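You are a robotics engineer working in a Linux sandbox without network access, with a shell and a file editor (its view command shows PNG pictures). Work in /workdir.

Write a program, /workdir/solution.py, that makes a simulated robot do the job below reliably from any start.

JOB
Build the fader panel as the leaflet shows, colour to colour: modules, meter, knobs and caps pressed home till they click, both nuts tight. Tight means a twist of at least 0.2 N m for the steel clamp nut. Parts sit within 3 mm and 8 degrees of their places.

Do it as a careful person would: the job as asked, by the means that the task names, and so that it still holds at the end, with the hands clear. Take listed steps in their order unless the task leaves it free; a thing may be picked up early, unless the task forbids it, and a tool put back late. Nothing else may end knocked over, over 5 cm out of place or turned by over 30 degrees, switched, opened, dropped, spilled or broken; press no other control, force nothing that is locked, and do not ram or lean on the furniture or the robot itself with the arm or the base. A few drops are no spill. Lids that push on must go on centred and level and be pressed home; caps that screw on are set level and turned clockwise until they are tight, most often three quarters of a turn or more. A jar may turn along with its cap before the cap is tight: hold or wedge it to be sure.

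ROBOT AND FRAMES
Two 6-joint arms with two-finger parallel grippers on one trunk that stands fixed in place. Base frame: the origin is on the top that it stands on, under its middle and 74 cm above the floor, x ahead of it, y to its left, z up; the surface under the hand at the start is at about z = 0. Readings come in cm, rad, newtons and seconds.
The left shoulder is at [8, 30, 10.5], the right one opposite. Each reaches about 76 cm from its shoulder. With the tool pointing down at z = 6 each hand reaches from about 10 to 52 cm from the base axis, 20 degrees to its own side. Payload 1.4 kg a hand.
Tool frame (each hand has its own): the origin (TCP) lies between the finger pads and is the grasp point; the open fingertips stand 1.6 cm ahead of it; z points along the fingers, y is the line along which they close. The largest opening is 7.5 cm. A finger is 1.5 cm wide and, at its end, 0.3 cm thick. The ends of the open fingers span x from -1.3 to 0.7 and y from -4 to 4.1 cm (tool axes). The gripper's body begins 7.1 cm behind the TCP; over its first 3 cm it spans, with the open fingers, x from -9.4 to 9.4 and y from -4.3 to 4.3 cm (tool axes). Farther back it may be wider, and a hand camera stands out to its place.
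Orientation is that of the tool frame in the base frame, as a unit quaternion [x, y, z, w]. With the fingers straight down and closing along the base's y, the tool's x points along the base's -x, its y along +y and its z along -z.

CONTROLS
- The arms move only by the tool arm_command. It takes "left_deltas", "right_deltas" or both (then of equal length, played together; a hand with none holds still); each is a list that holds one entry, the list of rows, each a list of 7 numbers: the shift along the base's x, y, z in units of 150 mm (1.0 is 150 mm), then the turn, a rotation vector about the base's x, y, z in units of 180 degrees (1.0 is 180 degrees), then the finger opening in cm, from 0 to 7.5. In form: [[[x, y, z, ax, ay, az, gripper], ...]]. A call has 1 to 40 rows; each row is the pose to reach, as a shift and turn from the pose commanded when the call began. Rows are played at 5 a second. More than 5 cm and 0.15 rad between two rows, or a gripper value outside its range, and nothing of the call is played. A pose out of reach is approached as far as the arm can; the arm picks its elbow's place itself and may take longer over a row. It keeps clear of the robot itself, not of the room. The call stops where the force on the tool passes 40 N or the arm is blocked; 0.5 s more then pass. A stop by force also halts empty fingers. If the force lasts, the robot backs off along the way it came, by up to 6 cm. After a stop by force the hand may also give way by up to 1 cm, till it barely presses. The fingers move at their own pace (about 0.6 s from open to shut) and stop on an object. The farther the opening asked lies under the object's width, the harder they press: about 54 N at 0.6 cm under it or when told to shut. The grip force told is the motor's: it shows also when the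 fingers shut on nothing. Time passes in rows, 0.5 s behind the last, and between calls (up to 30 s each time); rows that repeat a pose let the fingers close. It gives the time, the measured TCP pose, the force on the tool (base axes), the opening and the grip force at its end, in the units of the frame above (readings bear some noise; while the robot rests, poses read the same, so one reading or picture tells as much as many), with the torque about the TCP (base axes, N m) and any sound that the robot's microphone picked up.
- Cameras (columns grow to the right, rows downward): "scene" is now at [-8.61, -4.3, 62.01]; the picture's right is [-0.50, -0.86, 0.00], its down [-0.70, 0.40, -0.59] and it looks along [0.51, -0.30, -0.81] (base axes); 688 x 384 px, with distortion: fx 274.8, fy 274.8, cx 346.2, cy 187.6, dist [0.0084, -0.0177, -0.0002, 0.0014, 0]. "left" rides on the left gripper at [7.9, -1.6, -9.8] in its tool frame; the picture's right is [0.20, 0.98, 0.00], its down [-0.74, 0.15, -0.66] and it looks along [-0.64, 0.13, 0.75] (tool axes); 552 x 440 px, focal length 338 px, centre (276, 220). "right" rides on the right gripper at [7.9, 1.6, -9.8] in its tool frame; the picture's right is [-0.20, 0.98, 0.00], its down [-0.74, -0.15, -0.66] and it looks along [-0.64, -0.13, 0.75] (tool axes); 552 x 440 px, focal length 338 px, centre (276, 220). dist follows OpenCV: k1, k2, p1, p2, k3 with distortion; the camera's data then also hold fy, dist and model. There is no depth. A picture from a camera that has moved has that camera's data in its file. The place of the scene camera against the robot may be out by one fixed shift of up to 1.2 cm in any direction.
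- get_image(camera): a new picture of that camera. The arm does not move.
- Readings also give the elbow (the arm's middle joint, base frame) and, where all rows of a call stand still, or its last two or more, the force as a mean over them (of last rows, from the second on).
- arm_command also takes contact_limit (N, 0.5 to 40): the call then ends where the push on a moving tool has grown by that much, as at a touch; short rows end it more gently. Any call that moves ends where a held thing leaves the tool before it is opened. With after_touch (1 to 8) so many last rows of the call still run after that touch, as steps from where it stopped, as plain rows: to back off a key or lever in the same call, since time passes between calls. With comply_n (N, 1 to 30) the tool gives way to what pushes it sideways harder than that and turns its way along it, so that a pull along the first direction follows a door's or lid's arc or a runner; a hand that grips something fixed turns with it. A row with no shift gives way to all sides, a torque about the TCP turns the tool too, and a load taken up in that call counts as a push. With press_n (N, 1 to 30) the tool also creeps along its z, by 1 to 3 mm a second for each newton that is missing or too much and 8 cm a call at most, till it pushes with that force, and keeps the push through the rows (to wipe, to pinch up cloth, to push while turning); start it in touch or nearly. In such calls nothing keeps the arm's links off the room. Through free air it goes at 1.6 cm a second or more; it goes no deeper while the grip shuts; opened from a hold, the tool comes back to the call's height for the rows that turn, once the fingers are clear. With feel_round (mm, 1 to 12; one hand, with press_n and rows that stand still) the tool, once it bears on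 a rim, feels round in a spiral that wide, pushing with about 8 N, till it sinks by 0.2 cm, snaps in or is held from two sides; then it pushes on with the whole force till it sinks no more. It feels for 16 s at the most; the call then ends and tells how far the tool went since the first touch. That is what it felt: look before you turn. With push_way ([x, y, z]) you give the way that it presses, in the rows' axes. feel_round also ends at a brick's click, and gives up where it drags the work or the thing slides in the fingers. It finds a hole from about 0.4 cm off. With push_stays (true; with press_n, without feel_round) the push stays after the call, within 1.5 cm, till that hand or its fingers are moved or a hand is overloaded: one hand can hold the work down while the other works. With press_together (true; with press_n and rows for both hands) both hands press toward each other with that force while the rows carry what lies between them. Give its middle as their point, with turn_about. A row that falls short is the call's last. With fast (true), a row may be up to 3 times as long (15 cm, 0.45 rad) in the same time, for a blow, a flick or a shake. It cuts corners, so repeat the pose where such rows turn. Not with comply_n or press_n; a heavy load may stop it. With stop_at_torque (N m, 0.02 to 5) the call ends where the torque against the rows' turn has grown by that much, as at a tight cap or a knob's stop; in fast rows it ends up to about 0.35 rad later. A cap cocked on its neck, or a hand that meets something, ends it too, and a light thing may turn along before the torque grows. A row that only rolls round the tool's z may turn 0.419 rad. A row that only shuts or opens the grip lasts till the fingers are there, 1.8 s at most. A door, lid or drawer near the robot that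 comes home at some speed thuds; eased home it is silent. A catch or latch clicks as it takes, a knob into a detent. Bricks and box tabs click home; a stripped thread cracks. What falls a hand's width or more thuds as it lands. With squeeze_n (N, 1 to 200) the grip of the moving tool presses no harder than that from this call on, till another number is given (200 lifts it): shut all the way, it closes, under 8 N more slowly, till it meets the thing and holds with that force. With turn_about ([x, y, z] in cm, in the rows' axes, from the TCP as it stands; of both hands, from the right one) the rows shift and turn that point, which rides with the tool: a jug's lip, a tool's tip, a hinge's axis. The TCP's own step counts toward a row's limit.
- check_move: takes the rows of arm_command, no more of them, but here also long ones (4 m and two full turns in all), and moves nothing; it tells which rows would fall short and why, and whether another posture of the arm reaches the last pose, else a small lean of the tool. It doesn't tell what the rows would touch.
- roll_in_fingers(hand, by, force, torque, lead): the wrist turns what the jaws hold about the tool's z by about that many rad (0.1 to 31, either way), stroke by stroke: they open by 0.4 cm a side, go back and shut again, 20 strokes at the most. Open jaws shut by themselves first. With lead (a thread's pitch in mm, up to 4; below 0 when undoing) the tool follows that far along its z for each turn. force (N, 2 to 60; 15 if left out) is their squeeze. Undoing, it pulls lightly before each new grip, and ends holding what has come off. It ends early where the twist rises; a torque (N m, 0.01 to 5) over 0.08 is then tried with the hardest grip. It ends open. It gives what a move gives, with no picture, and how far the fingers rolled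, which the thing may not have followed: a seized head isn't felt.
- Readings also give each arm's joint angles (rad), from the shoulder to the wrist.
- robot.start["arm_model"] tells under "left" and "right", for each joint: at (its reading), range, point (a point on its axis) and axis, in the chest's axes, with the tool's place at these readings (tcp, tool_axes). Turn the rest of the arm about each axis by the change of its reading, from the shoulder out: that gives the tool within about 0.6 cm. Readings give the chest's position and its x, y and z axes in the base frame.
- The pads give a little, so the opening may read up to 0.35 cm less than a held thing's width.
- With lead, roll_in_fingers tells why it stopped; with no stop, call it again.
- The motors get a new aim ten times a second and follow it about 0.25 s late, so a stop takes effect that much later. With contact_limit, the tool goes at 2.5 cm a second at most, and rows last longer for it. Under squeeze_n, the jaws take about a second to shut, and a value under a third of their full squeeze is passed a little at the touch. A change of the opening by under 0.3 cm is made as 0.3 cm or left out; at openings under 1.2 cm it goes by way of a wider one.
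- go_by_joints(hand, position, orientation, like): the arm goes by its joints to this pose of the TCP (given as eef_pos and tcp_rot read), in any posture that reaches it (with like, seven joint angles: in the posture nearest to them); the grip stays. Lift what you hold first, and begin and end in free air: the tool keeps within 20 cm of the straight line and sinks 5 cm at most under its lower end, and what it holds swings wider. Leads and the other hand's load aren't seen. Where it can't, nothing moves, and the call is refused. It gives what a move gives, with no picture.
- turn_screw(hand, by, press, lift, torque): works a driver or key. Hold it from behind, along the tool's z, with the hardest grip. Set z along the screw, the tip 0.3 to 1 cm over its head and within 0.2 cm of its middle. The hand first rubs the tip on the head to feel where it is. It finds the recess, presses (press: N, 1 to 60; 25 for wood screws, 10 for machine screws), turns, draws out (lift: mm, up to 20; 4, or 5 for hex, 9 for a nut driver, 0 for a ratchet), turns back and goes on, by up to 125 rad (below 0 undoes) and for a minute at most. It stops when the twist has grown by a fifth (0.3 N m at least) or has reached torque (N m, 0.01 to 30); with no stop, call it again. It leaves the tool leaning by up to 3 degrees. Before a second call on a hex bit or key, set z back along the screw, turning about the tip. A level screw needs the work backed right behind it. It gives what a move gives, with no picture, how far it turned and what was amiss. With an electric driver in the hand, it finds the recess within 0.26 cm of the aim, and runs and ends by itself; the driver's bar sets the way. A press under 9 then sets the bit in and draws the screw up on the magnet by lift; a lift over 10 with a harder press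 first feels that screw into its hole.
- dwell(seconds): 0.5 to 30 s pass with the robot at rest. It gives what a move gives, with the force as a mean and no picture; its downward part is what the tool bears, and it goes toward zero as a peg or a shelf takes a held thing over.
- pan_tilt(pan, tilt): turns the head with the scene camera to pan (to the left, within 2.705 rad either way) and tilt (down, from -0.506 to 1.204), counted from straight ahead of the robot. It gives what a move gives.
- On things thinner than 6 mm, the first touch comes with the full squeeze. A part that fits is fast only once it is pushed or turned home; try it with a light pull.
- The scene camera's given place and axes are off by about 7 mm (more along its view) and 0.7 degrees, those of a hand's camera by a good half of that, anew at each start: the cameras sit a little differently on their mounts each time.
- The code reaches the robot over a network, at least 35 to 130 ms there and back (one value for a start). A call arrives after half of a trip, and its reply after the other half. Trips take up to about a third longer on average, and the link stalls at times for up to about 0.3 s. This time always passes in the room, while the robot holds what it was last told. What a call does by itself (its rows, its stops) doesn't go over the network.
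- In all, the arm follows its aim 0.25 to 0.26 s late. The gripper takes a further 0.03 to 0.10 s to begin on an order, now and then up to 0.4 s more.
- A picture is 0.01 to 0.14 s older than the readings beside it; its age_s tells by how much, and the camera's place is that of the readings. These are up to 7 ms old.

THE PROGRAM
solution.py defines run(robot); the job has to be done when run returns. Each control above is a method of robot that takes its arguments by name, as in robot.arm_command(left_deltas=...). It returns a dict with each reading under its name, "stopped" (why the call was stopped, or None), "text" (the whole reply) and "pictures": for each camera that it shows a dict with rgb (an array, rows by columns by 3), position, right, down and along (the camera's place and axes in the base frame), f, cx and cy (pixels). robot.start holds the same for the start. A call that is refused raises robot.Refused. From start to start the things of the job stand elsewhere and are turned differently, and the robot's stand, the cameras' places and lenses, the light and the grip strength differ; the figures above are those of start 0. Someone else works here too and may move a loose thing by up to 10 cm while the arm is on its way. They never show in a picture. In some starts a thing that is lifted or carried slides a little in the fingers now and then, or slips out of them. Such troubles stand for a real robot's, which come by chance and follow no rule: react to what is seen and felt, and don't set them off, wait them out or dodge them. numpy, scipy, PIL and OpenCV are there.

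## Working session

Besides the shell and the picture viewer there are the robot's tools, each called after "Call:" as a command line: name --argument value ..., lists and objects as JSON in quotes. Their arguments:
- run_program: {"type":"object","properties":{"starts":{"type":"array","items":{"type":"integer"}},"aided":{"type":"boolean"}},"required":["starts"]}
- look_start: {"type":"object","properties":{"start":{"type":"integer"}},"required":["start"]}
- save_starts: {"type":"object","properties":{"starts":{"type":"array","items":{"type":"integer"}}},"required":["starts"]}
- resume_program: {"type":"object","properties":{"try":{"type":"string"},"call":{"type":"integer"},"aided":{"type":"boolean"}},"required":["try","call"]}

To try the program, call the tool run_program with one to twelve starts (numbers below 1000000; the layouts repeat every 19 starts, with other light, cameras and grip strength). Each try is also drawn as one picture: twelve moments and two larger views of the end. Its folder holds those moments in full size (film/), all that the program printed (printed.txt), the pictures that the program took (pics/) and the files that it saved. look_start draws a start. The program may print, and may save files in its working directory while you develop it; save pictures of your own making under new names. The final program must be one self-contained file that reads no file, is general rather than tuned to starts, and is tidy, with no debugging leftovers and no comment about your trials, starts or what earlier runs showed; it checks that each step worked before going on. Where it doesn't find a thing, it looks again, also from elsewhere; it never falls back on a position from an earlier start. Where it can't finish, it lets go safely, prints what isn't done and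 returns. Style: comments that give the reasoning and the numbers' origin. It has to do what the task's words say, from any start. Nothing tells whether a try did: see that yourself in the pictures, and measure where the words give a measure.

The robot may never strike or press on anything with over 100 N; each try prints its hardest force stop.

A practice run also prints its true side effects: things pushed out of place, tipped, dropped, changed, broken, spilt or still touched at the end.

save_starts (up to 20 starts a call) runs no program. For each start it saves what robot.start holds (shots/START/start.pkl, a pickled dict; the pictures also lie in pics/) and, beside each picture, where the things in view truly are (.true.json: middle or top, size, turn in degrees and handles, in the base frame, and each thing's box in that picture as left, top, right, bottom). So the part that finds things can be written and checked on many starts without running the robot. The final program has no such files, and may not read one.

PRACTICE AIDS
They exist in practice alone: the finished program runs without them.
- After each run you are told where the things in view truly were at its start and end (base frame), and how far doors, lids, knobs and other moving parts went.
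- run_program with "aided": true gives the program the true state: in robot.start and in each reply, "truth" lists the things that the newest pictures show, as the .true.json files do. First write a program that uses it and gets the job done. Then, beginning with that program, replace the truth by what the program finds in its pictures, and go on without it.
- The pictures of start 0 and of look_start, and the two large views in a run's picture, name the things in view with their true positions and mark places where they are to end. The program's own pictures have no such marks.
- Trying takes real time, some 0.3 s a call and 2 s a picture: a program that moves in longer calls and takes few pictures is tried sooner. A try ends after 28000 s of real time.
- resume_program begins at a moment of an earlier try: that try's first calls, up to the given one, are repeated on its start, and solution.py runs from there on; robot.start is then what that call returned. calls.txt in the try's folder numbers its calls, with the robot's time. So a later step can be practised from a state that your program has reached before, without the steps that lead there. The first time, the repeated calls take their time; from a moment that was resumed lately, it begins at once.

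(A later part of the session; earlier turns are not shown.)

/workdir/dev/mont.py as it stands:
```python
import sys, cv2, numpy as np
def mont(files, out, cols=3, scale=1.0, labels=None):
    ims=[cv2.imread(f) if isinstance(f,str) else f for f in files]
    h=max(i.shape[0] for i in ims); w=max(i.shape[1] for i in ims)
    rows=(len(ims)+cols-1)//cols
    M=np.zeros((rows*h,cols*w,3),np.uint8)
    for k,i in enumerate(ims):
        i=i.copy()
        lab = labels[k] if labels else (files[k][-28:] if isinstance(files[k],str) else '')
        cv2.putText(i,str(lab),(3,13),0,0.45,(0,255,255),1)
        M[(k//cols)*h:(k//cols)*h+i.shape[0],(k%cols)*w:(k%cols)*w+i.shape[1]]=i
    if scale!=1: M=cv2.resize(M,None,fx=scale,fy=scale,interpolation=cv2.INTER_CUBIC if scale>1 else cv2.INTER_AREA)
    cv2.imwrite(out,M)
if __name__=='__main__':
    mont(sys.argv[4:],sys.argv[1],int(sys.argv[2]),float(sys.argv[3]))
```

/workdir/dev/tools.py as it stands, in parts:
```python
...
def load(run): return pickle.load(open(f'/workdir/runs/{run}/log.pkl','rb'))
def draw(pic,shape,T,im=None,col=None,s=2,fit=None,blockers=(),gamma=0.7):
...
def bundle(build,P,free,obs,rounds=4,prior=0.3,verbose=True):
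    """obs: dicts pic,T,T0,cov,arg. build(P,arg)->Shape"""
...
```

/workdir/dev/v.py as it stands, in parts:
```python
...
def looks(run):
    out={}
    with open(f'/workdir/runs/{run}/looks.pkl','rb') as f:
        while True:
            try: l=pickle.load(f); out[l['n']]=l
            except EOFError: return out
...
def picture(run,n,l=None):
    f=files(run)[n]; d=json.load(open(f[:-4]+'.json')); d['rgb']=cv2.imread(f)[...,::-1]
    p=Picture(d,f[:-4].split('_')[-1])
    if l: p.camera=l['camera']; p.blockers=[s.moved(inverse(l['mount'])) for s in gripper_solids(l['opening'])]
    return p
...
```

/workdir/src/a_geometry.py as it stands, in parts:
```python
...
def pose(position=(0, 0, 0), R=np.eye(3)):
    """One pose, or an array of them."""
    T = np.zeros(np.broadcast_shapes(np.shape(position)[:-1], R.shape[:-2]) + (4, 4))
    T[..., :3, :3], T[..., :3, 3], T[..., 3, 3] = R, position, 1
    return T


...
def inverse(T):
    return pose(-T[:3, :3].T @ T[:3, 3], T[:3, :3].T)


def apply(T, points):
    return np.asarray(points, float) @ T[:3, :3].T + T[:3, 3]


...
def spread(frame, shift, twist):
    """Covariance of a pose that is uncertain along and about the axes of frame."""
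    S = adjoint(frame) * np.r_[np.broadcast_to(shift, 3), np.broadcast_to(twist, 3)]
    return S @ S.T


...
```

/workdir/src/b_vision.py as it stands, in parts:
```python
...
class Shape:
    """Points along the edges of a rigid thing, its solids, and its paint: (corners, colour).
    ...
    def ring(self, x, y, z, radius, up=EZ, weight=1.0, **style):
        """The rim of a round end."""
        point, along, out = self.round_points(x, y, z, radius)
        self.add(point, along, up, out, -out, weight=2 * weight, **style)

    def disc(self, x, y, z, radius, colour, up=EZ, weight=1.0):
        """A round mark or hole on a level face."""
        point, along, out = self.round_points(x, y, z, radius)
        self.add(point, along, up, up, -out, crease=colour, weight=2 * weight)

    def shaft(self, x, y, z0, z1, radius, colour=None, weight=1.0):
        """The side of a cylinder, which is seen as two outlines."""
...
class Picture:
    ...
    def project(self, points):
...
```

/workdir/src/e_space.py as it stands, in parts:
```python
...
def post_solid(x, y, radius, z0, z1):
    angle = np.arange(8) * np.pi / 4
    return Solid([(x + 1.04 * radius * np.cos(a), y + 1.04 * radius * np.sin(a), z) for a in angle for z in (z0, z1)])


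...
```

```bash
cd /workdir; grep -v "   look\|  aim" runs/017_start6/dev.txt | cut -c1-220; echo; grep -c "  aim" runs/017_start6/dev.txt; sed -n 1,50p runs/017_start6/dev.txt | cut -c1-200
```

```text
252 0s  plan red knob [ 29.51 -53.54   1.91] 0 0.11 True ('right', True, 0.1, 0, 3.2)
254 272s  plan red knob [ 29.45 -53.54   1.95] 0 0.1 True ('right', True, 0.0, 0, 3.2)
257 276s  at pick [-0.07  0.07 -0.05] [ 0.7 -1.1 -0.1]
258 277s  gripped 1.45 1.6
261 282s == offset knob (0, 0)
275 291s  ## dipped [-0.04 -0.01  0.8 ] z 5.63 [0.76 0.44 1.19] F [-2.2 -1.6  0.4] hold [ 0.03 -0.01  0.76] op 1.45
276 292s == offset knob (0.1, 0)
289 300s  ## dipped [0.04 0.03 0.82] z 5.65 [0.66 0.47 0.7 ] F [-2.1 -0.9  1.1] hold [ 0.05 -0.    0.74] op 1.45
290 301s == offset knob (-0.1, 0)
316 317s  ## dipped [-0.07  0.01  0.83] z 5.66 [0.84 0.57 0.5 ] F [-2.1 -2.6  1.3] hold [ 0.04 -0.02  0.76] op 1.45
317 318s == offset knob (0, 0.1)
325 322s  ## dipped [-0.02  0.06  0.82] z 5.65 [0.77 0.7  0.27] F [-1.2 -2.1  1.2] hold [ 0.04 -0.02  0.75] op 1.45
326 323s == offset knob (0, -0.1)
344 334s  ## dipped [0.25 0.1  0.88] z 5.71 [ 0.96 -0.1   0.03] F [-2.5 -1.7  2. ] hold [ 0.02 -0.02  0.77] op 1.45
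345 334s == offset knob (0, 0)
353 339s  ## dipped [-0.01 -0.02  0.95] z 5.78 [ 0.49  0.31 -1.39] F [-0.9 -0.1  0.7] hold [ 0.06 -0.01  0.71] op 1.45
356 341s  ## dipped again [0.03 0.03 1.13] z 5.96 [ 0.95  0.18 -1.23] F [-2.  -1.8  0.6] hold [ 0.02 -0.02  0.77] op 1.45
356 341s ===== touch cpu 6
357 342s    ! arm_command None ['heard: snap']
358 342s  ## press 3 [0.04 0.02 0.  ] z 4.83 [ 0.79 -0.14 -1.37] F [2.5 1.8 8.2] hold [ 0.01 -0.03  0.78] op 1.45
363 346s  confirm red knob 0.89 [-0.02 -0.02  0.08] [ 1.05 -0.49  0.38]
363 346s  plan red fader cap [11.81  3.04  0.63] 0 0.03 True ('right', True, 0.3, 0, 4.0)
365 350s  plan red fader cap [11.95  3.09  0.58] 0 0.03 True ('right', True, 0.3, 0, 4.0)
368 352s  at pick [-0.02 -0.06  0.04] [-0.7  1.4 -0.3]
369 353s  gripped 2.35 2.4
372 358s == offset fader cap (0, 0)
389 368s  ## dipped [-0.01 -0.02  0.58] z 5.41 [-1.14  0.87  1.78] F [-1.  -1.9  0.1] hold [-0.03 -0.02  1.01] op 2.35
390 369s == offset fader cap (0.1, 0)
403 376s  ## dipped [0.13 0.05 0.64] z 5.47 [-1.01 -0.12  0.23] F [-1.7 -2.1  1.2] hold [-0.01 -0.01  0.99] op 2.35
404 378s == offset fader cap (-0.1, 0)
421 388s  ## dipped [-0.12 -0.05  0.81] z 5.64 [-0.75  0.17 -0.35] F [-0.4 -0.9  2.3] hold [-0.02 -0.02  1.  ] op 2.35
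422 389s == offset fader cap (0, 0.1)
435 396s  ## dipped [0.02 0.07 0.72] z 5.55 [-0.72  0.51  1.33] F [-0.3 -1.5  0.5] hold [-0.01 -0.01  0.99] op 2.35
436 397s == offset fader cap (0, -0.1)
449 405s  ## dipped [-0.03 -0.15  0.63] z 5.46 [-1.43 -0.04 -0.88] F [-2.2 -2.2  2.2] hold [-0.03 -0.02  1.02] op 2.35
450 406s == offset fader cap (0, 0)
456 409s  ## dipped [-0.03 -0.02  0.76] z 5.59 [-1.01  0.29  0.6 ] F [-1.2 -0.8  0. ] hold [-0.02 -0.01  1.  ] op 2.35
459 411s  ## dipped again [-0.    0.    0.99] z 5.82 [-0.77  0.09  0.54] F [-0.6 -1.3 -0.3] hold [-0.01 -0.01  0.99] op 2.35
459 411s ===== touch cpu 11
461 412s  ## press 3 [-0.04  0.08  0.  ] z 4.83 [-0.42  0.3   0.51] F [1.  1.7 5.4] hold [-0.07 -0.02  1.07] op 2.35
463 413s  ## press 6 [-0.04  0.09 -0.  ] z 4.83 [-0.46  0.33  0.5 ] F [0.4 0.8 7.5] hold [-0.07 -0.02  1.07] op 2.35
464 414s    ! arm_command None ['heard: snap']
465 414s  ## press 10 [-0.02  0.06 -0.06] z 4.77 [-0.31  0.32  0.47] F [ 0.1  1.6 13.6] hold [-0.04 -0.01  1.03] op 2.35
470 418s  confirm red fader cap 0.94 [-0.04  0.05 -0.05] [0.27 0.59 0.73]
470 418s  plan red keycap [44.    2.66  1.52] 0 0.05 True ('left', True, 0.5, 6, 3.5)
473 426s  plan red keycap [44.02  2.26  1.58] 0 0.04 True ('left', True, 0.4, 6, 3.5)
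477 430s  at pick [-0.04 -0.05  0.09] [-0.3  0.   0. ]
478 431s  gripped 1.84 1.9
481 437s == offset keycap (0, 0)
490 442s  ## dipped [-0.07 -0.04  0.7 ] z 5.53 [-1.02 -0.22  0.64] F [-1.7  2.8  3.2] hold [-0.01 -0.04  1.39] op 1.84
491 443s == offset keycap (0.1, 0)
498 447s  ## dipped [0.06 0.04 0.69] z 5.52 [-0.2  -0.54  0.12] F [-0.8  2.1  2.2] hold [-0.02 -0.04  1.39] op 1.84
499 448s == offset keycap (-0.1, 0)
512 456s  ## dipped [-0.08  0.01  0.71] z 5.54 [-0.54 -0.24 -0.33] F [-0.4  1.7  3.6] hold [-0.03 -0.04  1.39] op 1.84
513 457s == offset keycap (0, 0.1)
526 464s  ## dipped [-0.03  0.16  0.5 ] z 5.33 [ 0.31 -0.48  0.68] F [-0.1  1.6  0.6] hold [-0.04 -0.03  1.4 ] op 1.84
527 465s == offset keycap (0, -0.1)
544 476s  ## dipped [-0.01 -0.08  0.71] z 5.54 [-0.85 -0.39 -1.54] F [0.9 0.9 4.4] hold [-0.03 -0.03  1.4 ] op 1.84
545 477s == offset keycap (0, 0)
563 488s  ## dipped [ 0.02 -0.01  0.7 ] z 5.53 [-0.38 -0.48 -0.4 ] F [-1.   2.5  4. ] hold [-0.04 -0.03  1.41] op 1.84
566 490s  ## dipped again [ 0.04 -0.08  1.08] z 5.91 [-1.27 -0.57 -0.34] F [-0.6  0.4  0.6] hold [-0.06 -0.03  1.42] op 1.84
566 490s ===== touch cpu 18
568 491s  ## press 3 [0.01 0.01 0.72] z 5.55 [ 0.02 -0.48 -0.36] F [ 0.5 -0.9  7.8] hold [-0.03 -0.04  1.39] op 1.84
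570 492s  ## press 6 [0.01 0.01 0.72] z 5.55 [-0.   -0.46 -0.33] F [ 2.  -2.2 12.1] hold [-0.03 -0.04  1.39] op 1.84
572 493s  ## press 10 [0.01 0.01 0.71] z 5.54 [ 0.02 -0.58 -0.37] F [-0.6 -0.7 14.7] hold [-0.03 -0.03  1.4 ] op 1.84
574 494s  ## press 15 [0.02 0.02 0.72] z 5.55 [-0.01 -0.53 -0.33] F [-0.2 -0.4 18.8] hold [-0.02 -0.04  1.38] op 1.84
576 495s  ## press 20 [0.03 0.02 0.71] z 5.54 [-0.33 -0.55 -0.38] F [-0.7  1.4 22.7] hold [-0.03 -0.03  1.39] op 1.84
578 496s  ## press 26 [0.03 0.02 0.71] z 5.54 [ 0.04 -0.56 -0.34] F [-2.1  1.6 25.9] hold [-0.03 -0.04  1.39] op 1.84
579 498s    ! arm_command None ['heard: snap']
583 501s  confirm red keycap 0.95 [-0.    0.03  0.07] [-1.06  0.05 -0.28]

58
252 0s  plan red knob [ 29.51 -53.54   1.91] 0 0.11 True ('right', True, 0.1, 0, 3.2)
254 272s    look right free 0.98 11
254 272s  plan red knob [ 29.45 -53.54   1.95] 0 0.1 True ('right', True, 0.0, 0, 3.2)
257 276s  at pick [-0.07  0.07 -0.05] [ 0.7 -1.1 -0.1]
258 277s  gripped 1.45 1.6
260 278s    look right free 0.98 19 load 0.86 [-0.01 -0.02  0.82] [ 0.08 -0.1   0.  ]
261 282s == offset knob (0, 0)
262 282s    look right 0.76 284 3.2 [-0.11  0.06 -0.06] [-0.05  0.1   0.22] load 0.87 [ 0.01 -0.01  0.8 ] [-0.06  0.1   0.  ]
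262 282s   aim [-0.58  0.29  1.24] [-0.15  1.1   0.72]
268 286s    look right 0.68 273 2.1 [-0.04 -0.05 -0.07] [-0.14  0.07  0.07] load 0.88 [ 0.03 -0.01  0.76] [-0.06  0.23  0.  ]
268 286s   aim [ 0.03 -0.19 -0.06] [-0.36  0.38 -0.14]
273 290s    look right 0.68 267 1.3 [-0.04 -0.02 -0.03] [-0.07  0.06  0.01] load 0.85 [ 0.03 -0.01  0.76] [-0.04  0.03  0.  ]
273 290s   aim [-0.04 -0.02  0.02] [0.53 0.68 1.2 ]
275 291s    look right 0.73 272 0.8 [-0.04 -0.01 -0.09] [ 0.62 -0.39  0.01] load 0.92 [ 0.03 -0.01  0.76] [ 0.07  0.34 -0.  ]
275 291s  ## dipped [-0.04 -0.01  0.8 ] z 5.63 [0.76 0.44 1.19] F [-2.2 -1.6  0.4] hold [ 0.03 -0.01  0.76] op 1.45
276 292s == offset knob (0.1, 0)
277 292s    look right 0.69 270 1.4 [-0.03 -0.02 -0.06] [-0.06  0.07 -0.  ] load 0.85 [ 0.03 -0.01  0.76] [-0.04 -0.32 -0.  ]
277 292s   aim [-0.11 -0.    0.09] [0.94 0.4  1.19]
282 295s    look right 0.67 269 2.3 [ 0.06  0.01 -0.06] [-0.   -0.07  0.03] load 0.84 [ 0.03 -0.01  0.77] [-0.07  0.12 -0.  ]
282 295s   aim [ 0.03 -0.01  0.17] [0.71 0.4  2.2 ]
287 298s    look right 0.68 262 1.7 [ 0.01 -0.   -0.07] [-0.04  0.02  0.01] load 0.86 [ 0.02 -0.02  0.78] [-0.07  0.1   0.  ]
287 298s   aim [-0.02  0.02  0.04] [0.5  0.44 0.8 ]
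289 300s    look right 0.71 264 1.0 [ 0.06  0.06 -0.01] [ 0.89 -0.52  0.02] load 0.9 [ 0.05 -0.    0.74] [ 0.01  0.54 -0.  ]
289 300s  ## dipped [0.04 0.03 0.82] z 5.65 [0.66 0.47 0.7 ] F [-2.1 -0.9  1.1] hold [ 0.05 -0.    0.74] op 1.45
290 301s == offset knob (-0.1, 0)
291 301s    look right 0.65 267 4.4 [ 0.02  0.04 -0.19] [-0.03  0.15  0.01] load 0.86 [ 0.03 -0.01  0.77] [-0.01  0.03  0.  ]
291 301s   aim [ 0.14  0.04 -0.09] [0.5  0.53 0.69]
296 304s    look right 0.7 272 1.6 [ 0.04 -0.   -0.03] [-0.02 -0.06  0.05] load 0.89 [ 0.03 -0.01  0.76] [-0.02  0.08 -0.  ]
296 304s   aim [-0.05 -0.11  0.19] [ 0.18  0.71 -0.14]
301 307s    look right 0.72 273 2.5 [-0.06 -0.   -0.11] [-0.12  0.12  0.09] load 0.88 [ 0.04 -0.01  0.75] [ 0.    0.16 -0.  ]
301 307s   aim [-0.09 -0.04 -0.13] [0.22 1.19 0.02]
306 311s    look right 0.68 261 2.9 [ 0.07  0.08 -0.02] [ 0.09 -0.14  0.1 ] load 0.82 [-0.01 -0.02  0.83] [-0.13 -0.02  0.  ]
306 311s   aim [0.21 0.17 0.14] [ 0.96  0.05 -0.9 ]
311 314s    look right 0.67 273 2.9 [ 0.09 -0.04 -0.04] [-0.06 -0.11  0.03] load 0.89 [ 0.04 -0.01  0.75] [-0.03  0.14 -0.  ]
311 314s   aim [ 0.06 -0.12  0.04] [0.13 0.64 0.29]
314 316s    look right 0.67 268 3.2 [ 0.11 -0.01 -0.05] [ 0.   -0.14  0.02] load 0.92 [ 0.03 -0.01  0.76] [-0.03  0.09  0.  ]
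314 316s   aim [0.02 0.01 0.01] [0.51 0.82 0.28]
316 317s    look right 0.7 265 1.1 [ 0.11 -0.   -0.03] [ 0.85 -0.63  0.24] load 0.9 [ 0.04 -0.02  0.76] [ 0.1   0.41 -0.  ]
316 317s  ## dipped [-0.07  0.01  0.83] z 5.66 [0.84 0.57 0.5 ] F [-2.1 -2.6  1.3] hold [ 0.04 -0.02  0.76] op 1.45
317 318s == offset knob (0, 0.1)
318 318s    look right 0.65 270 5.1 [ 0.08 -0.05 -0.2 ] [-0.16  0.06  0.04] load 0.89 [ 0.04 -0.01  0.75] [ 0.03 -0.05  0.  ]
318 318s   aim [-0.08 -0.12 -0.08] [0.51 0.8  0.3 ]
323 321s    look right 0.69 261 2.8 [ 0.05 -0.09 -0.06] [-0.13 -0.02 -0.01] load 0.88 [ 0.03 -0.01  0.76] [-0.08 -0.16 -0.  ]
323 321s   aim [ 0.01 -0.    0.11] [0.82 0.61 0.14]
325 322s    look right 0.73 262 0.8 [ 0.05 -0.1  -0.01] [ 0.59 -0.46  0.12] load 0.89 [ 0.04 -0.02  0.75] [ 0.01  0.28 -0.  ]
325 322s  ## dipped [-0.02  0.06  0.82] z 5.65 [0.77 0.7  0.27] F [-1.2 -2.1  1.2] hold [ 0.04 -0.02  0.75] op 1.45
326 323s == offset knob (0, -0.1)
327 323s    look right 0.69 267 3.5 [ 0.05 -0.11 -0.11] [-0.18  0.05 -0.03] load 0.86 [ 0.04 -0.01  0.75] [ 0.05  0.32 -0.  ]
327 323s   aim [-0.04  0.12 -0.33] [-0.13  1.28  0.12]
332 326s    look right 0.7 270 1.6 [-0.   -0.05  0.05] [-0.01 -0.04 -0.04] load 0.88 [ 0.03 -0.01  0.75] [-0.13 -0.01 -0.  ]
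```

```bash
cd /workdir
grep -n "load" runs/015_start1/dev.txt | sed -n '/./p' | awk '{print $1,$2}' | head -0; grep -n "=====" runs/015_start1/dev.txt | head -12; python3 dev/v.py 015_start6 254,259,261,272,293,295,307,309 55 4 4
```

```text
37:65 114s ===== red module cpu 17
62:101 146s ===== yellow module cpu 19
102:132 170s ===== blue module cpu 22
128:157 195s ===== green module cpu 25
150:185 222s ===== None meter cpu 28
168:211 247s ===== None clamp bar cpu 29
207:264 295s ===== None nut cpu 33
311:290 327s ===== None nut cpu 37
415:317 377s ===== red knob cpu 40
488:376 416s ===== yellow knob cpu 46
523:412 454s ===== blue knob cpu 52
626:509 632s ===== green knob cpu 177
```

View /workdir/view/a.png

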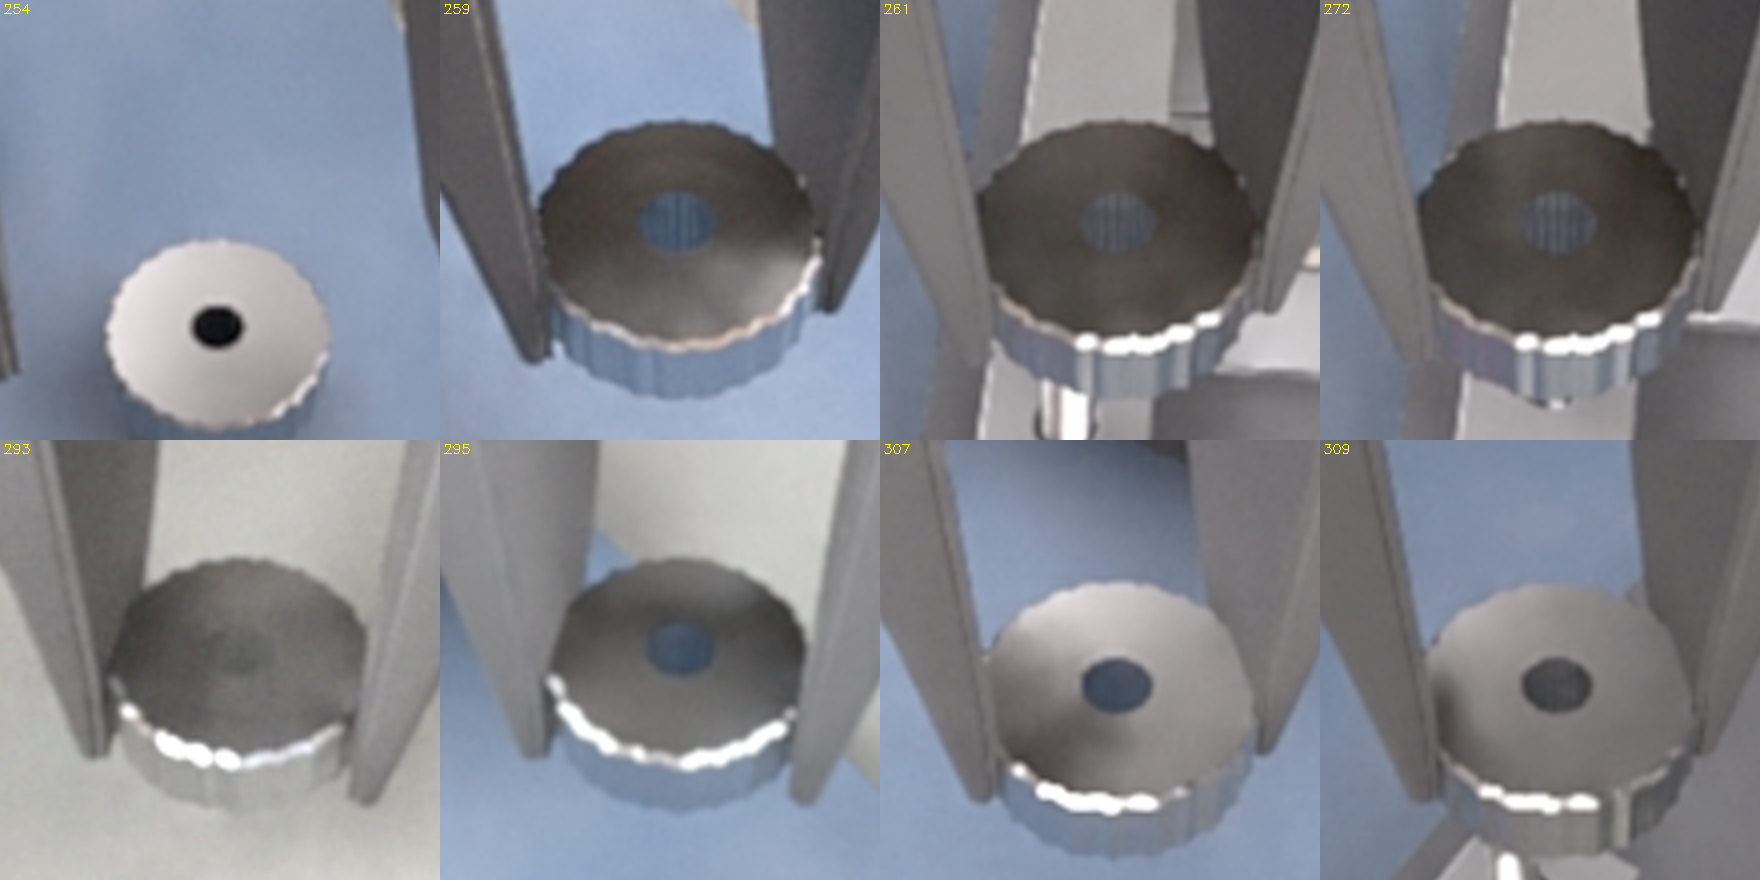

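```bash
cd /workdir; cat dev/tools.py; python3 - <<'EOF'
import json,glob
d=json.load(open(glob.glob('/workdir/shots/6/pics/*scene*.true.json')[0]))
for t in (d if isinstance(d,list) else d['things']): print({k:v for k,v in t.items() if k!='box'})
EOF
grep -n "nut" runs/015_start1/dev.txt | head -20; sed -n 207,260p runs/015_start1/dev.txt | grep load | cut -c1-200
```

```text
import sys; sys.path[:0]=['/workdir/src','/workdir/dev']
from b_vision import *
import pickle
np.set_printoptions(precision=3,suppress=True,linewidth=170)
def load(run): return pickle.load(open(f'/workdir/runs/{run}/log.pkl','rb'))
def draw(pic,shape,T,im=None,col=None,s=2,fit=None,blockers=(),gamma=0.7):
    if im is None: im=cv2.resize(((pic.soft[...,::-1]/255)**gamma*255).astype(np.uint8),None,fx=s,fy=s,interpolation=cv2.INTER_CUBIC)
    e=Edges(pic,shape,T,blockers)
    if len(e)==0: return im
    off,st=e.match(pic,0.8)
    for uv,o,k in zip(e.uv,off,st):
        c=col or ((0,255,0) if k>.5 and abs(o)<1 else (0,0,255))
        cv2.circle(im,tuple(np.rint(((uv+.5)*s-.5)*16).astype(int)),20,c,-1,cv2.LINE_AA,4)
    return im
def bundle(build,P,free,obs,rounds=4,prior=0.3,verbose=True):
    """obs: dicts pic,T,T0,cov,arg. build(P,arg)->Shape"""
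    P=dict(P); P0=dict(P)
    for it in range(rounds):
        H=np.eye(len(free))/prior**2; g=np.array([P0[k]-P[k] for k in free])/prior**2; cache={}; sup=[]; back=[]; rs=[]
        for o in obs:
            a=o.get('arg')
            if a not in cache:
                sh=build(P,a); D=[]
                for k in free:
                    s2=build({**P,k:P[k]+1e-5},a); D.append(((s2.point-sh.point)/1e-5,(np.abs(s2.radius)-np.abs(sh.radius))/1e-5))
                cache[a]=(sh,np.array([d[0] for d in D]),np.array([d[1] for d in D]))
            sh,D,Dr=cache[a]
            f=Fit(o['pic'],sh,o['T0'],o['cov'],start=o.get('T'),search=o.get('T') is None,blockers=o.get('blockers',())); o['T']=f.T; o['fit']=f
            if f.count<10 or f.support<o.get('min',.35): continue
            sup.append(f.support)
            e=Edges(o['pic'],sh,f.T,o.get('blockers',())); dbt=2.5 if it<rounds-3 else 1.2 if it<rounds-1 else .8
            off,st=e.match(o['pic'],dbt); w=e.weight*st/(1+(off/dbt)**2)**2/.35**2; rs+=list(off[st>.6])
            Jd=np.einsum('knc,nc->nk',D[:,e.index]@f.T[:3,:3].T,e.motion[:,:3])-(Dr[:,e.index]*e.outline*338/e.point[:,2]).T
            S=root(o['cov']); J=e.motion@S; z=np.linalg.solve(S,six_of(f.T@inverse(o['T0'])))
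            A=J.T@(w[:,None]*J)+np.eye(6); B=J.T@(w[:,None]*Jd); b=J.T@(w*off)-z
            H+=Jd.T@(w[:,None]*Jd)-B.T@np.linalg.solve(A,B); g+=Jd.T@(w*off)-B.T@np.linalg.solve(A,b)
        d=np.linalg.solve(H,g)
        for k,v in zip(free,d): P[k]+=v
        if verbose: print(it,'used',len(sup),'support',np.mean(sup).round(3),'med|off|',np.median(np.abs(rs)).round(3),'max step',np.abs(d).max().round(3))
    sd=np.sqrt(np.diag(np.linalg.inv(H)))
    print(', '.join(f"{k}={P[k]:.3f}"+(f"(±{s:.2f})" if s>.015 else '') for k,s in zip(free,sd)))
    return P
MOUNT=small_pose(np.array([7.87,1.623,-9.853,-0.5154,-0.6319,1.6895]))
def mount(h): return MOUNT if h=='right' else np.diag([1,-1,1,1])@MOUNT@np.diag([-1,1,1,1])
def finger_solids(h,op,M=None):
    Mi=inverse(mount(h) if M is None else M); out=[]; g=0 if M is not None else .35
    for s in (1,-1):
        V=lambda L:[(x,s*(op/2+y),z) for x,y,z in L]
        out.append(Solid(V([(.73+g,-.06-g,1.4+g),(.73+g,.28+g,1.4+g),(-.5-g,-.06-g,1.3+g),(-.5-g,.28+g,1.3+g),(.73+g,.74+g,-1.38),(.73+g,.07-g,-1.38),(-2.9-g,.07-g,-1.38),(-1,.74+g,-1.38)])).moved(Mi))
        out.append(Solid(V([(.73+g,.74+g,-1.38),(.73+g,.07-g,-1.38),(-2.9-g,.07-g,-1.38),(-1,.74+g,-1.38),(.73+g,2.5+g,-5),(.73+g,2.5+g,-7),(.73+g,.3-g,-7),(-7-g,.3-g,-6),(-7,.3-g,-7),(-3,2.5,-7)])).moved(Mi))
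    out.append(box_solid((-5,-7,-9),(.8+g,7,-6.5+g)).moved(Mi))
    return out
{'name': 'module clamp bar', 'centre': [46.5, -13.5, 2.3], 'size': [21.6, 2.0, 0.9], 'yaw': -90.0, 'tilt': 0, 'foot_top_z': [1.8, 2.7]}
{'name': 'red channel module', 'centre': [29.5, -36.5, 3.1], 'size': [4.1, 17.2, 4.2], 'yaw': -90.0, 'tilt': 0, 'foot_top_z': [1.0, 5.2]}
{'name': 'red fader cap', 'centre': [11.4, 4.1, 0.7], 'size': [1.4, 2.4, 1.3], 'yaw': -107.0, 'tilt': 0, 'foot_top_z': [0.0, 1.3]}
{'name': 'red square keycap', 'centre': [43.5, 3.5, 1.6], 'size': [1.9, 1.9, 1.1], 'yaw': -90.0, 'tilt': 0, 'foot_top_z': [1.0, 2.1]}
{'name': 'yellow channel module', 'centre': [29.5, -44.5, 3.1], 'size': [4.1, 17.2, 4.2], 'yaw': -90.0, 'tilt': 0, 'foot_top_z': [1.0, 5.2]}
{'name': 'yellow gain knob', 'centre': [49.2, 22.3, 1.9], 'size': [1.6, 1.6, 1.7], 'yaw': -147.0, 'tilt': 0, 'foot_top_z': [1.0, 2.7]}
{'name': 'yellow fader cap', 'centre': [42.5, -39.1, 1.7], 'size': [1.4, 2.4, 1.3], 'yaw': -45.0, 'tilt': 0, 'foot_top_z': [1.0, 2.3]}
{'name': 'blue channel module', 'centre': [29.5, 11.5, 3.1], 'size': [4.1, 17.2, 4.2], 'yaw': -90.0, 'tilt': 0, 'foot_top_z': [1.0, 5.2]}
{'name': 'blue gain knob', 'centre': [16.8, -50.7, 0.8], 'size': [1.6, 1.6, 1.7], 'yaw': 92.0, 'tilt': 90, 'foot_top_z': [-0.2, 1.7]}
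{'name': 'blue square keycap', 'centre': [30.7, 27.5, 0.6], 'size': [1.9, 1.9, 1.1], 'yaw': 167.0, 'tilt': 0, 'foot_top_z': [0.0, 1.1]}
{'name': 'green channel module', 'centre': [29.5, 3.5, 3.1], 'size': [4.1, 17.2, 4.2], 'yaw': -90.0, 'tilt': 0, 'foot_top_z': [1.0, 5.2]}
{'name': 'green gain knob', 'centre': [36.9, 24.5, 0.9], 'size': [1.6, 1.6, 1.7], 'yaw': 93.0, 'tilt': 0, 'foot_top_z': [0.0, 1.7]}
{'name': 'green fader cap', 'centre': [46.1, -52.5, 1.7], 'size': [1.4, 2.4, 1.3], 'yaw': 33.0, 'tilt': 0, 'foot_top_z': [1.0, 2.3]}
{'name': 'green square keycap', 'centre': [11.4, 16.3, 0.6], 'size': [1.9, 1.9, 1.1], 'yaw': 30.0, 'tilt': 0, 'foot_top_z': [0.0, 1.1]}
{'name': 'needle meter', 'centre': [45.7, -30.5, 2.8], 'size': [5.2, 7.2, 3.5], 'yaw': -90.0, 'tilt': 0, 'foot_top_z': [1.0, 4.5]}
{'name': 'steel clamp nut', 'centre': [37.5, 33.8, 0.7], 'size': [2.6, 2.6, 1.3], 'yaw': 110.0, 'tilt': 0, 'foot_top_z': [0.0, 1.3]}
36:65 114s survey [('red module', [28.7, -35.6, 3.1], 0.05), ('meter', [44.9, -29.6, 2.7], 0.19), ('blue module', [29.0, 12.5, 3.1], 0.03), ('green module', [29.0, 4.5, 3.1], 0.04), ('clamp bar', [45.8, -12.6, 2.2], 0.1), ('yellow module', [28.7, -43.3, 3.1], 0.17), ('green fader cap', [41.4, -41.3, 1.6], 0.06), ('blue fader cap', [48.3, -38.5, 1.6], 0.2), ('yellow keycap', [44.7, -52.1, 1.5], 0.22), ('yellow fader cap', [49.2, -53.4, 1.6], 0.04), ('red keycap', [31.9, 18.3, 1.5], 0.04), ('green knob', [43.7, 9.9, 1.8], 0.04), ('green keycap', [11.1, -1.2, 0.5], 0.04), ('red knob', [13.6, -51.8, 0.8], 0.06), ('red fader cap', [3.8, 9.1, 0.6], 0.06), ('yellow knob', [36.0, 25.6, 0.8], 0.07), ('blue keycap', [40.5, 15.3, 1.5], 0.14), ('blue knob', [15.7, -23.7, 0.8], 0.26), ('nut', [35.0, 31.9, 0.6], 0.07), ('nut', [29.1, -49.5, 1.6], 0.13)]
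207:264 295s ===== None nut cpu 33
208:264 295s  plan nut [34.86 32.06  0.62] 0 0.13 True ('left', True, 0.8, 0, 4.18)
210:267 302s  plan nut [34.9  31.73  0.63] 0 0.2 True ('left', True, 0.9, 0, 4.18)
310:290 327s  confirm nut 0.46 [-0.06  0.05  1.18] [-3.67 -1.79 -0.13]
311:290 327s ===== None nut cpu 37
312:290 327s  plan nut [ 29.28 -49.39   1.53] 0 0.3 True ('right', True, 0.1, 0, 4.18)
314:293 335s  plan nut [ 29.17 -49.38   1.66] 0 0.37 True ('right', True, 0.1, 0, 4.18)
414:317 377s  confirm nut 0.22 [-0.03  0.    0.17] [0.2  0.69 0.43]
271 306s    look left free 0.0 0 load 0.55 [ 0.09 -0.    1.16] [-0.19 -0.43  0.  ]
273 313s    look left free 0.56 680 load 0.65 [0.05 0.   1.31] [ 0.15 -0.2  -0.  ]
274 313s    look left free 0.55 679 load 0.63 [0.05 0.01 1.32] [ 0.11 -0.22 -0.  ]
275 313s    look left free 0.55 679 load 0.65 [0.06 0.   1.31] [ 0.12 -0.07 -0.  ]
276 313s    look left free 0.56 679 load 0.68 [ 0.09 -0.    1.28] [ 0.13  0.25 -0.01]
277 313s    look left free 0.55 681 load 0.67 [ 0.12 -0.02  1.24] [ 0.26  0.65 -0.01]
278 313s    look left free 0.55 687 load 0.67 [ 0.12 -0.01  1.25] [ 0.05  0.76 -0.  ]
280 317s    look left free 0.57 721 load 0.68 [ 0.13 -0.01  1.24] [ 0.02  0.84 -0.01]
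282 319s    look left free 0.57 723 load 0.7 [ 0.2  -0.03  1.15] [-0.24  1.43 -0.02]
284 322s    look left free 0.57 723 load 0.7 [ 0.15 -0.01  1.21] [-0.19  1.05 -0.  ]
```

```bash
cd /workdir; cat dev/data.py dev/ba_s.py; sed -n 255,292p src/b_vision.py
```

```text
import sys,glob,pickle; sys.path[:0]=['/workdir/dev','/workdir/src']
from e_space import *
np.set_printoptions(precision=2,suppress=True,linewidth=170)
def pictures(pattern='01[34]_*',tags=('survey',)):
    for r in sorted(glob.glob('/workdir/runs/'+pattern)):
        D=pickle.load(open(r+'/things.pkl','rb'))
        for i,l in enumerate(pickle.load(open(r+'/log.pkl','rb'))['log']):
            if not l['tag'].startswith(tags): continue
            pic=Picture(l['pic'],l['cam']); pic.camera=l['camera']
            pic.blockers=[s.moved(inverse(l['mount'])) for s in gripper_solids(l['read'][l['cam']+'_opening'])]
            yield r[14:],i,pic,l,D
from tools import *
from c_models import *
import glob
def build(P,arg):
    kind,colour=arg; s=Shape(0.15)
    if kind=='keycap':
        s.box(-P['kw'],P['kw'],-P['kw'],P['kw'],0,P['kh'],colour=colour); s.patch(-P['kp'],P['kp'],-P['kp'],P['kp'],P['kz'],'light')
    if kind=='cap':
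        s.box(-P['fl'],P['fl'],-P['fw'],P['fw'],0,P['fh'],colour=colour); s.patch(-P['fa'],P['fa'],-P['fb'],P['fb'],P['fz'],'light')
    if kind=='knob':
        s.shaft(0,0,P['nm'],P['nc'],P['nr'],colour); s.shaft(0,0,0,P['nm'],P['nd'],None)
        s.ring(0,0,P['nc'],P['nr'],outline=colour); s.ring(0,0,0,P['nd'],up=-EZ)
        point,along,out=s.round_points(0,0,P['nm'],P['nr']); s.add(point,along,out,out,EZ,crease=colour,weight=2)
    if kind=='nut':
        s.shaft(0,0,0,P['uh'],P['ur']); s.ring(0,0,P['uh'],P['ur']); s.ring(0,0,0,P['ub'],up=-EZ); s.disc(0,0,P['uz'],P['uo'],'dark')
    return s
P=dict(kw=.95,kh=1.1,kp=.55,kz=1.1,fl=1.2,fw=.68,fh=1.3,fa=.1,fb=.62,fz=1.3,nm=1.0,nc=1.65,nr=.81,nd=.78,uh=1.2,ur=1.28,ub=1.28,uz=1.3,uo=.3)
obs=[]
for r in sorted(glob.glob('/workdir/runs/01[34]_*')):
    for i,l in enumerate(pickle.load(open(r+'/log.pkl','rb'))['log']):
        if not l['tag'].startswith('close') or l['thing']['tilt']>5: continue
        t=l['thing']; w=t['name'].split(); c=np.array(t['centre']); pic=Picture(l['pic']); pic.camera=l['camera']
        pic.blockers=[s.moved(inverse(l['mount'])) for s in gripper_solids(7.5)]
        W=flat_pose(c[0],c[1],round(t['foot_top_z'][0]),(t['yaw']+90)*DEG); T0=inverse(pic.camera)@W
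        obs.append(dict(pic=pic,T0=T0,cov=spread(T0,(.35,.35,.15),(.3*DEG,.3*DEG,1*DEG)),arg=(w[-1],w[0] if w[0]!='steel' else None),W=W,name=(r[-10:],i)))
if __name__=='__main__':
    for kind,pre in (('keycap','k'),('cap','f'),('knob','n'),('nut','u')):
        O=[o for o in obs if o['arg'][0]==kind]
        P=bundle(build,P,[k for k in P if k[0]==pre],O,rounds=5,verbose=False)
        e=np.array([gap(o['W'],o['pic'].camera@o['T'])[:3] for o in O]); print(kind,len(O),'support',np.round([o['fit'].support for o in O],1),'\n err mean',e.mean(0),'sd',e.std(0))
        index = np.flatnonzero(keep)
        near = point[index] - 0.05 * sight[index]
        covered = hidden(near, [s.moved(T) for s in shape.solids], -0.02)
        covered |= hidden(near - 0.25 * sight[index], list(blockers), 0.08)
        covered |= hidden(point[index], picture.blockers, 0.09)
        self.index = index = index[~covered]
        self.point, self.weight, self.outline = point[index], shape.weight[index], outline[index]
        self.uv = picture.project(self.point)
        self.tangent = unit(picture.project(self.point + 0.01 * along[index]) - self.uv)
        normal = self.tangent[:, ::-1] * (1, -1)
        into = picture.project(self.point + 0.01 * inward[index]) - self.uv
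        self.normal = normal * np.where((normal * into).sum(1) < 0, -1, 1)[:, None]
        self.key = unit(np.where(self.outline[:, None], shape.outline_key[index],
                                 shape.crease_key[index]))
        # How far each point moves across its edge, in pixels, for a small motion of the shape.
        depth = self.point[:, 2:]
        scaled = self.normal * picture.focal
        pull = np.c_[scaled, -(scaled * self.point[:, :2] / depth).sum(1)] / depth
        self.motion = np.c_[pull, np.cross(self.point, pull)]

    def __len__(self):
        return len(self.index)

    def profiles(self, picture, reach):
        """Edge strength (0 to 1) and raw contrast at half-pixel steps across each edge."""
        steps = np.arange(-2 * reach - 1, 2 * reach + 2) * 0.5
        places = self.uv[:, None] + steps[None, :, None] * self.normal[:, None]
        colour = sum(picture.sample(places + k * self.tangent[:, None]) for k in (-1.5, 0, 1.5)) / 3
        change = colour[:, 2:] - colour[:, :-2]
        contrast = np.linalg.norm(change, axis=2)
        keyed = np.einsum("nsc,nc->ns", change, self.key)
        contrast[(keyed < 0.1 * contrast) & self.key.any(axis=1)[:, None]] = 0
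        contrast[~picture.inside(places[:, 1:-1], 1)] = 0
        # What counts as a clear edge scales with the grain and with the brightness there.
        clear = 2.5 * picture.grain + 0.025 * colour[:, 1:-1].mean(axis=2)
        return steps[1:-1], contrast ** 2 / (contrast ** 2 + 2 * clear ** 2), contrast

    def match(self, picture, doubt):
```

```bash
cd /workdir; cat > dev/ba_n.py <<'EOF'
from ba_s import *
import v
from i_job import *
def build(P,arg):
    s=Shape(0.2); s.shaft(0,0,.1,1.2,P['ur']); s.solids=[post_solid(0,0,1.1,0.15,1.15)]
    s.ring(0,0,P['uh'],P['ut'],weight=2); s.ring(0,0,P['uc'],P['ub'],up=-EZ); s.disc(0,0,P['uz'],P['uo'],None)
    return s
P=dict(ur=1.29,ut=1.24,uh=1.27,ub=1.25,uc=0.05,uz=1.3,uo=.3)
O=[dict(o) for o in obs if o['arg'][0]=='nut']
H=[]
for run,ns,z in (('015_start6',(259,261,267,272),.89),('015_start6',(293,295),.95),('015_start6',(307,309),.8),('015_start1',(271,273,296,298),1.0)):
    L=v.looks(run)
    for n in ns:
        if n not in L or not L[n]['load']: continue
        l=L[n]; p=v.picture(run,n,l); T0=inverse(l['mount'])@pose((0,0,z+.65),np.diag([1,-1,-1.]))
        H.append(dict(pic=p,T0=T0,cov=spread(T0,(.25,.05,.15),(.7*DEG,2*DEG,1*DEG)),arg=0,M=l['mount'],name=(run,n)))
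for o in O: o['arg']=0
P=bundle(build,P,list(P),O+H,rounds=6,verbose=False)
e=np.array([gap(o['W'],o['pic'].camera@o['T'])[:3] for o in O]); print(len(O),'support',np.round([o['fit'].support for o in O],2),'\n err mean',e.mean(0),'sd',e.std(0))
ims=[]
for o in H: print(o['name'],round(o['fit'].support,2),apply(o['M']@o['T'],(0,0,.65)))
for o in H+O[:8]:
    im=draw(o['pic'],build(P,0),o['T'],s=4); u,w=(o['pic'].project(apply(o['T'],(0,0,.65)))*4).astype(int); im=cv2.copyMakeBorder(im,200,200,200,200,0)
    ims.append(cv2.rotate(im[w+20:w+380,u+20:u+380],cv2.ROTATE_180))
from mont import mont
mont(ims,'/workdir/view/a.png',5,1,list(range(len(ims))))
EOF
cd dev; python3 ba_n.py
```

```text
ur=1.217, ut=1.240, uh=1.223(±0.07), ub=1.173(±0.02), uc=0.097(±0.08), uz=1.228(±0.07), uo=0.321
5 support [0.67 0.77 0.76 0.68 0.74] 
 err mean [0.036 0.078 0.066] sd [0.203 0.233 0.208]
('015_start6', 259) 0.89 [ 0.109 -0.023  0.903]
('015_start6', 261) 0.84 [ 0.11  -0.03   0.895]
('015_start6', 267) 0.85 [ 0.129 -0.021  0.865]
('015_start6', 272) 0.8 [ 0.089 -0.031  0.912]
('015_start6', 293) 0.75 [-0.187 -0.007  1.001]
('015_start6', 295) 0.87 [-0.202  0.008  1.015]
('015_start6', 307) 0.71 [0.39  0.022 0.904]
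('015_start6', 309) 0.72 [0.409 0.026 0.882]
('015_start1', 271) 0.81 [ 0.053 -0.007  1.091]
('015_start1', 273) 0.9 [0.158 0.009 1.131]
('015_start1', 298) 0.86 [-0.211 -0.019  1.028]
```

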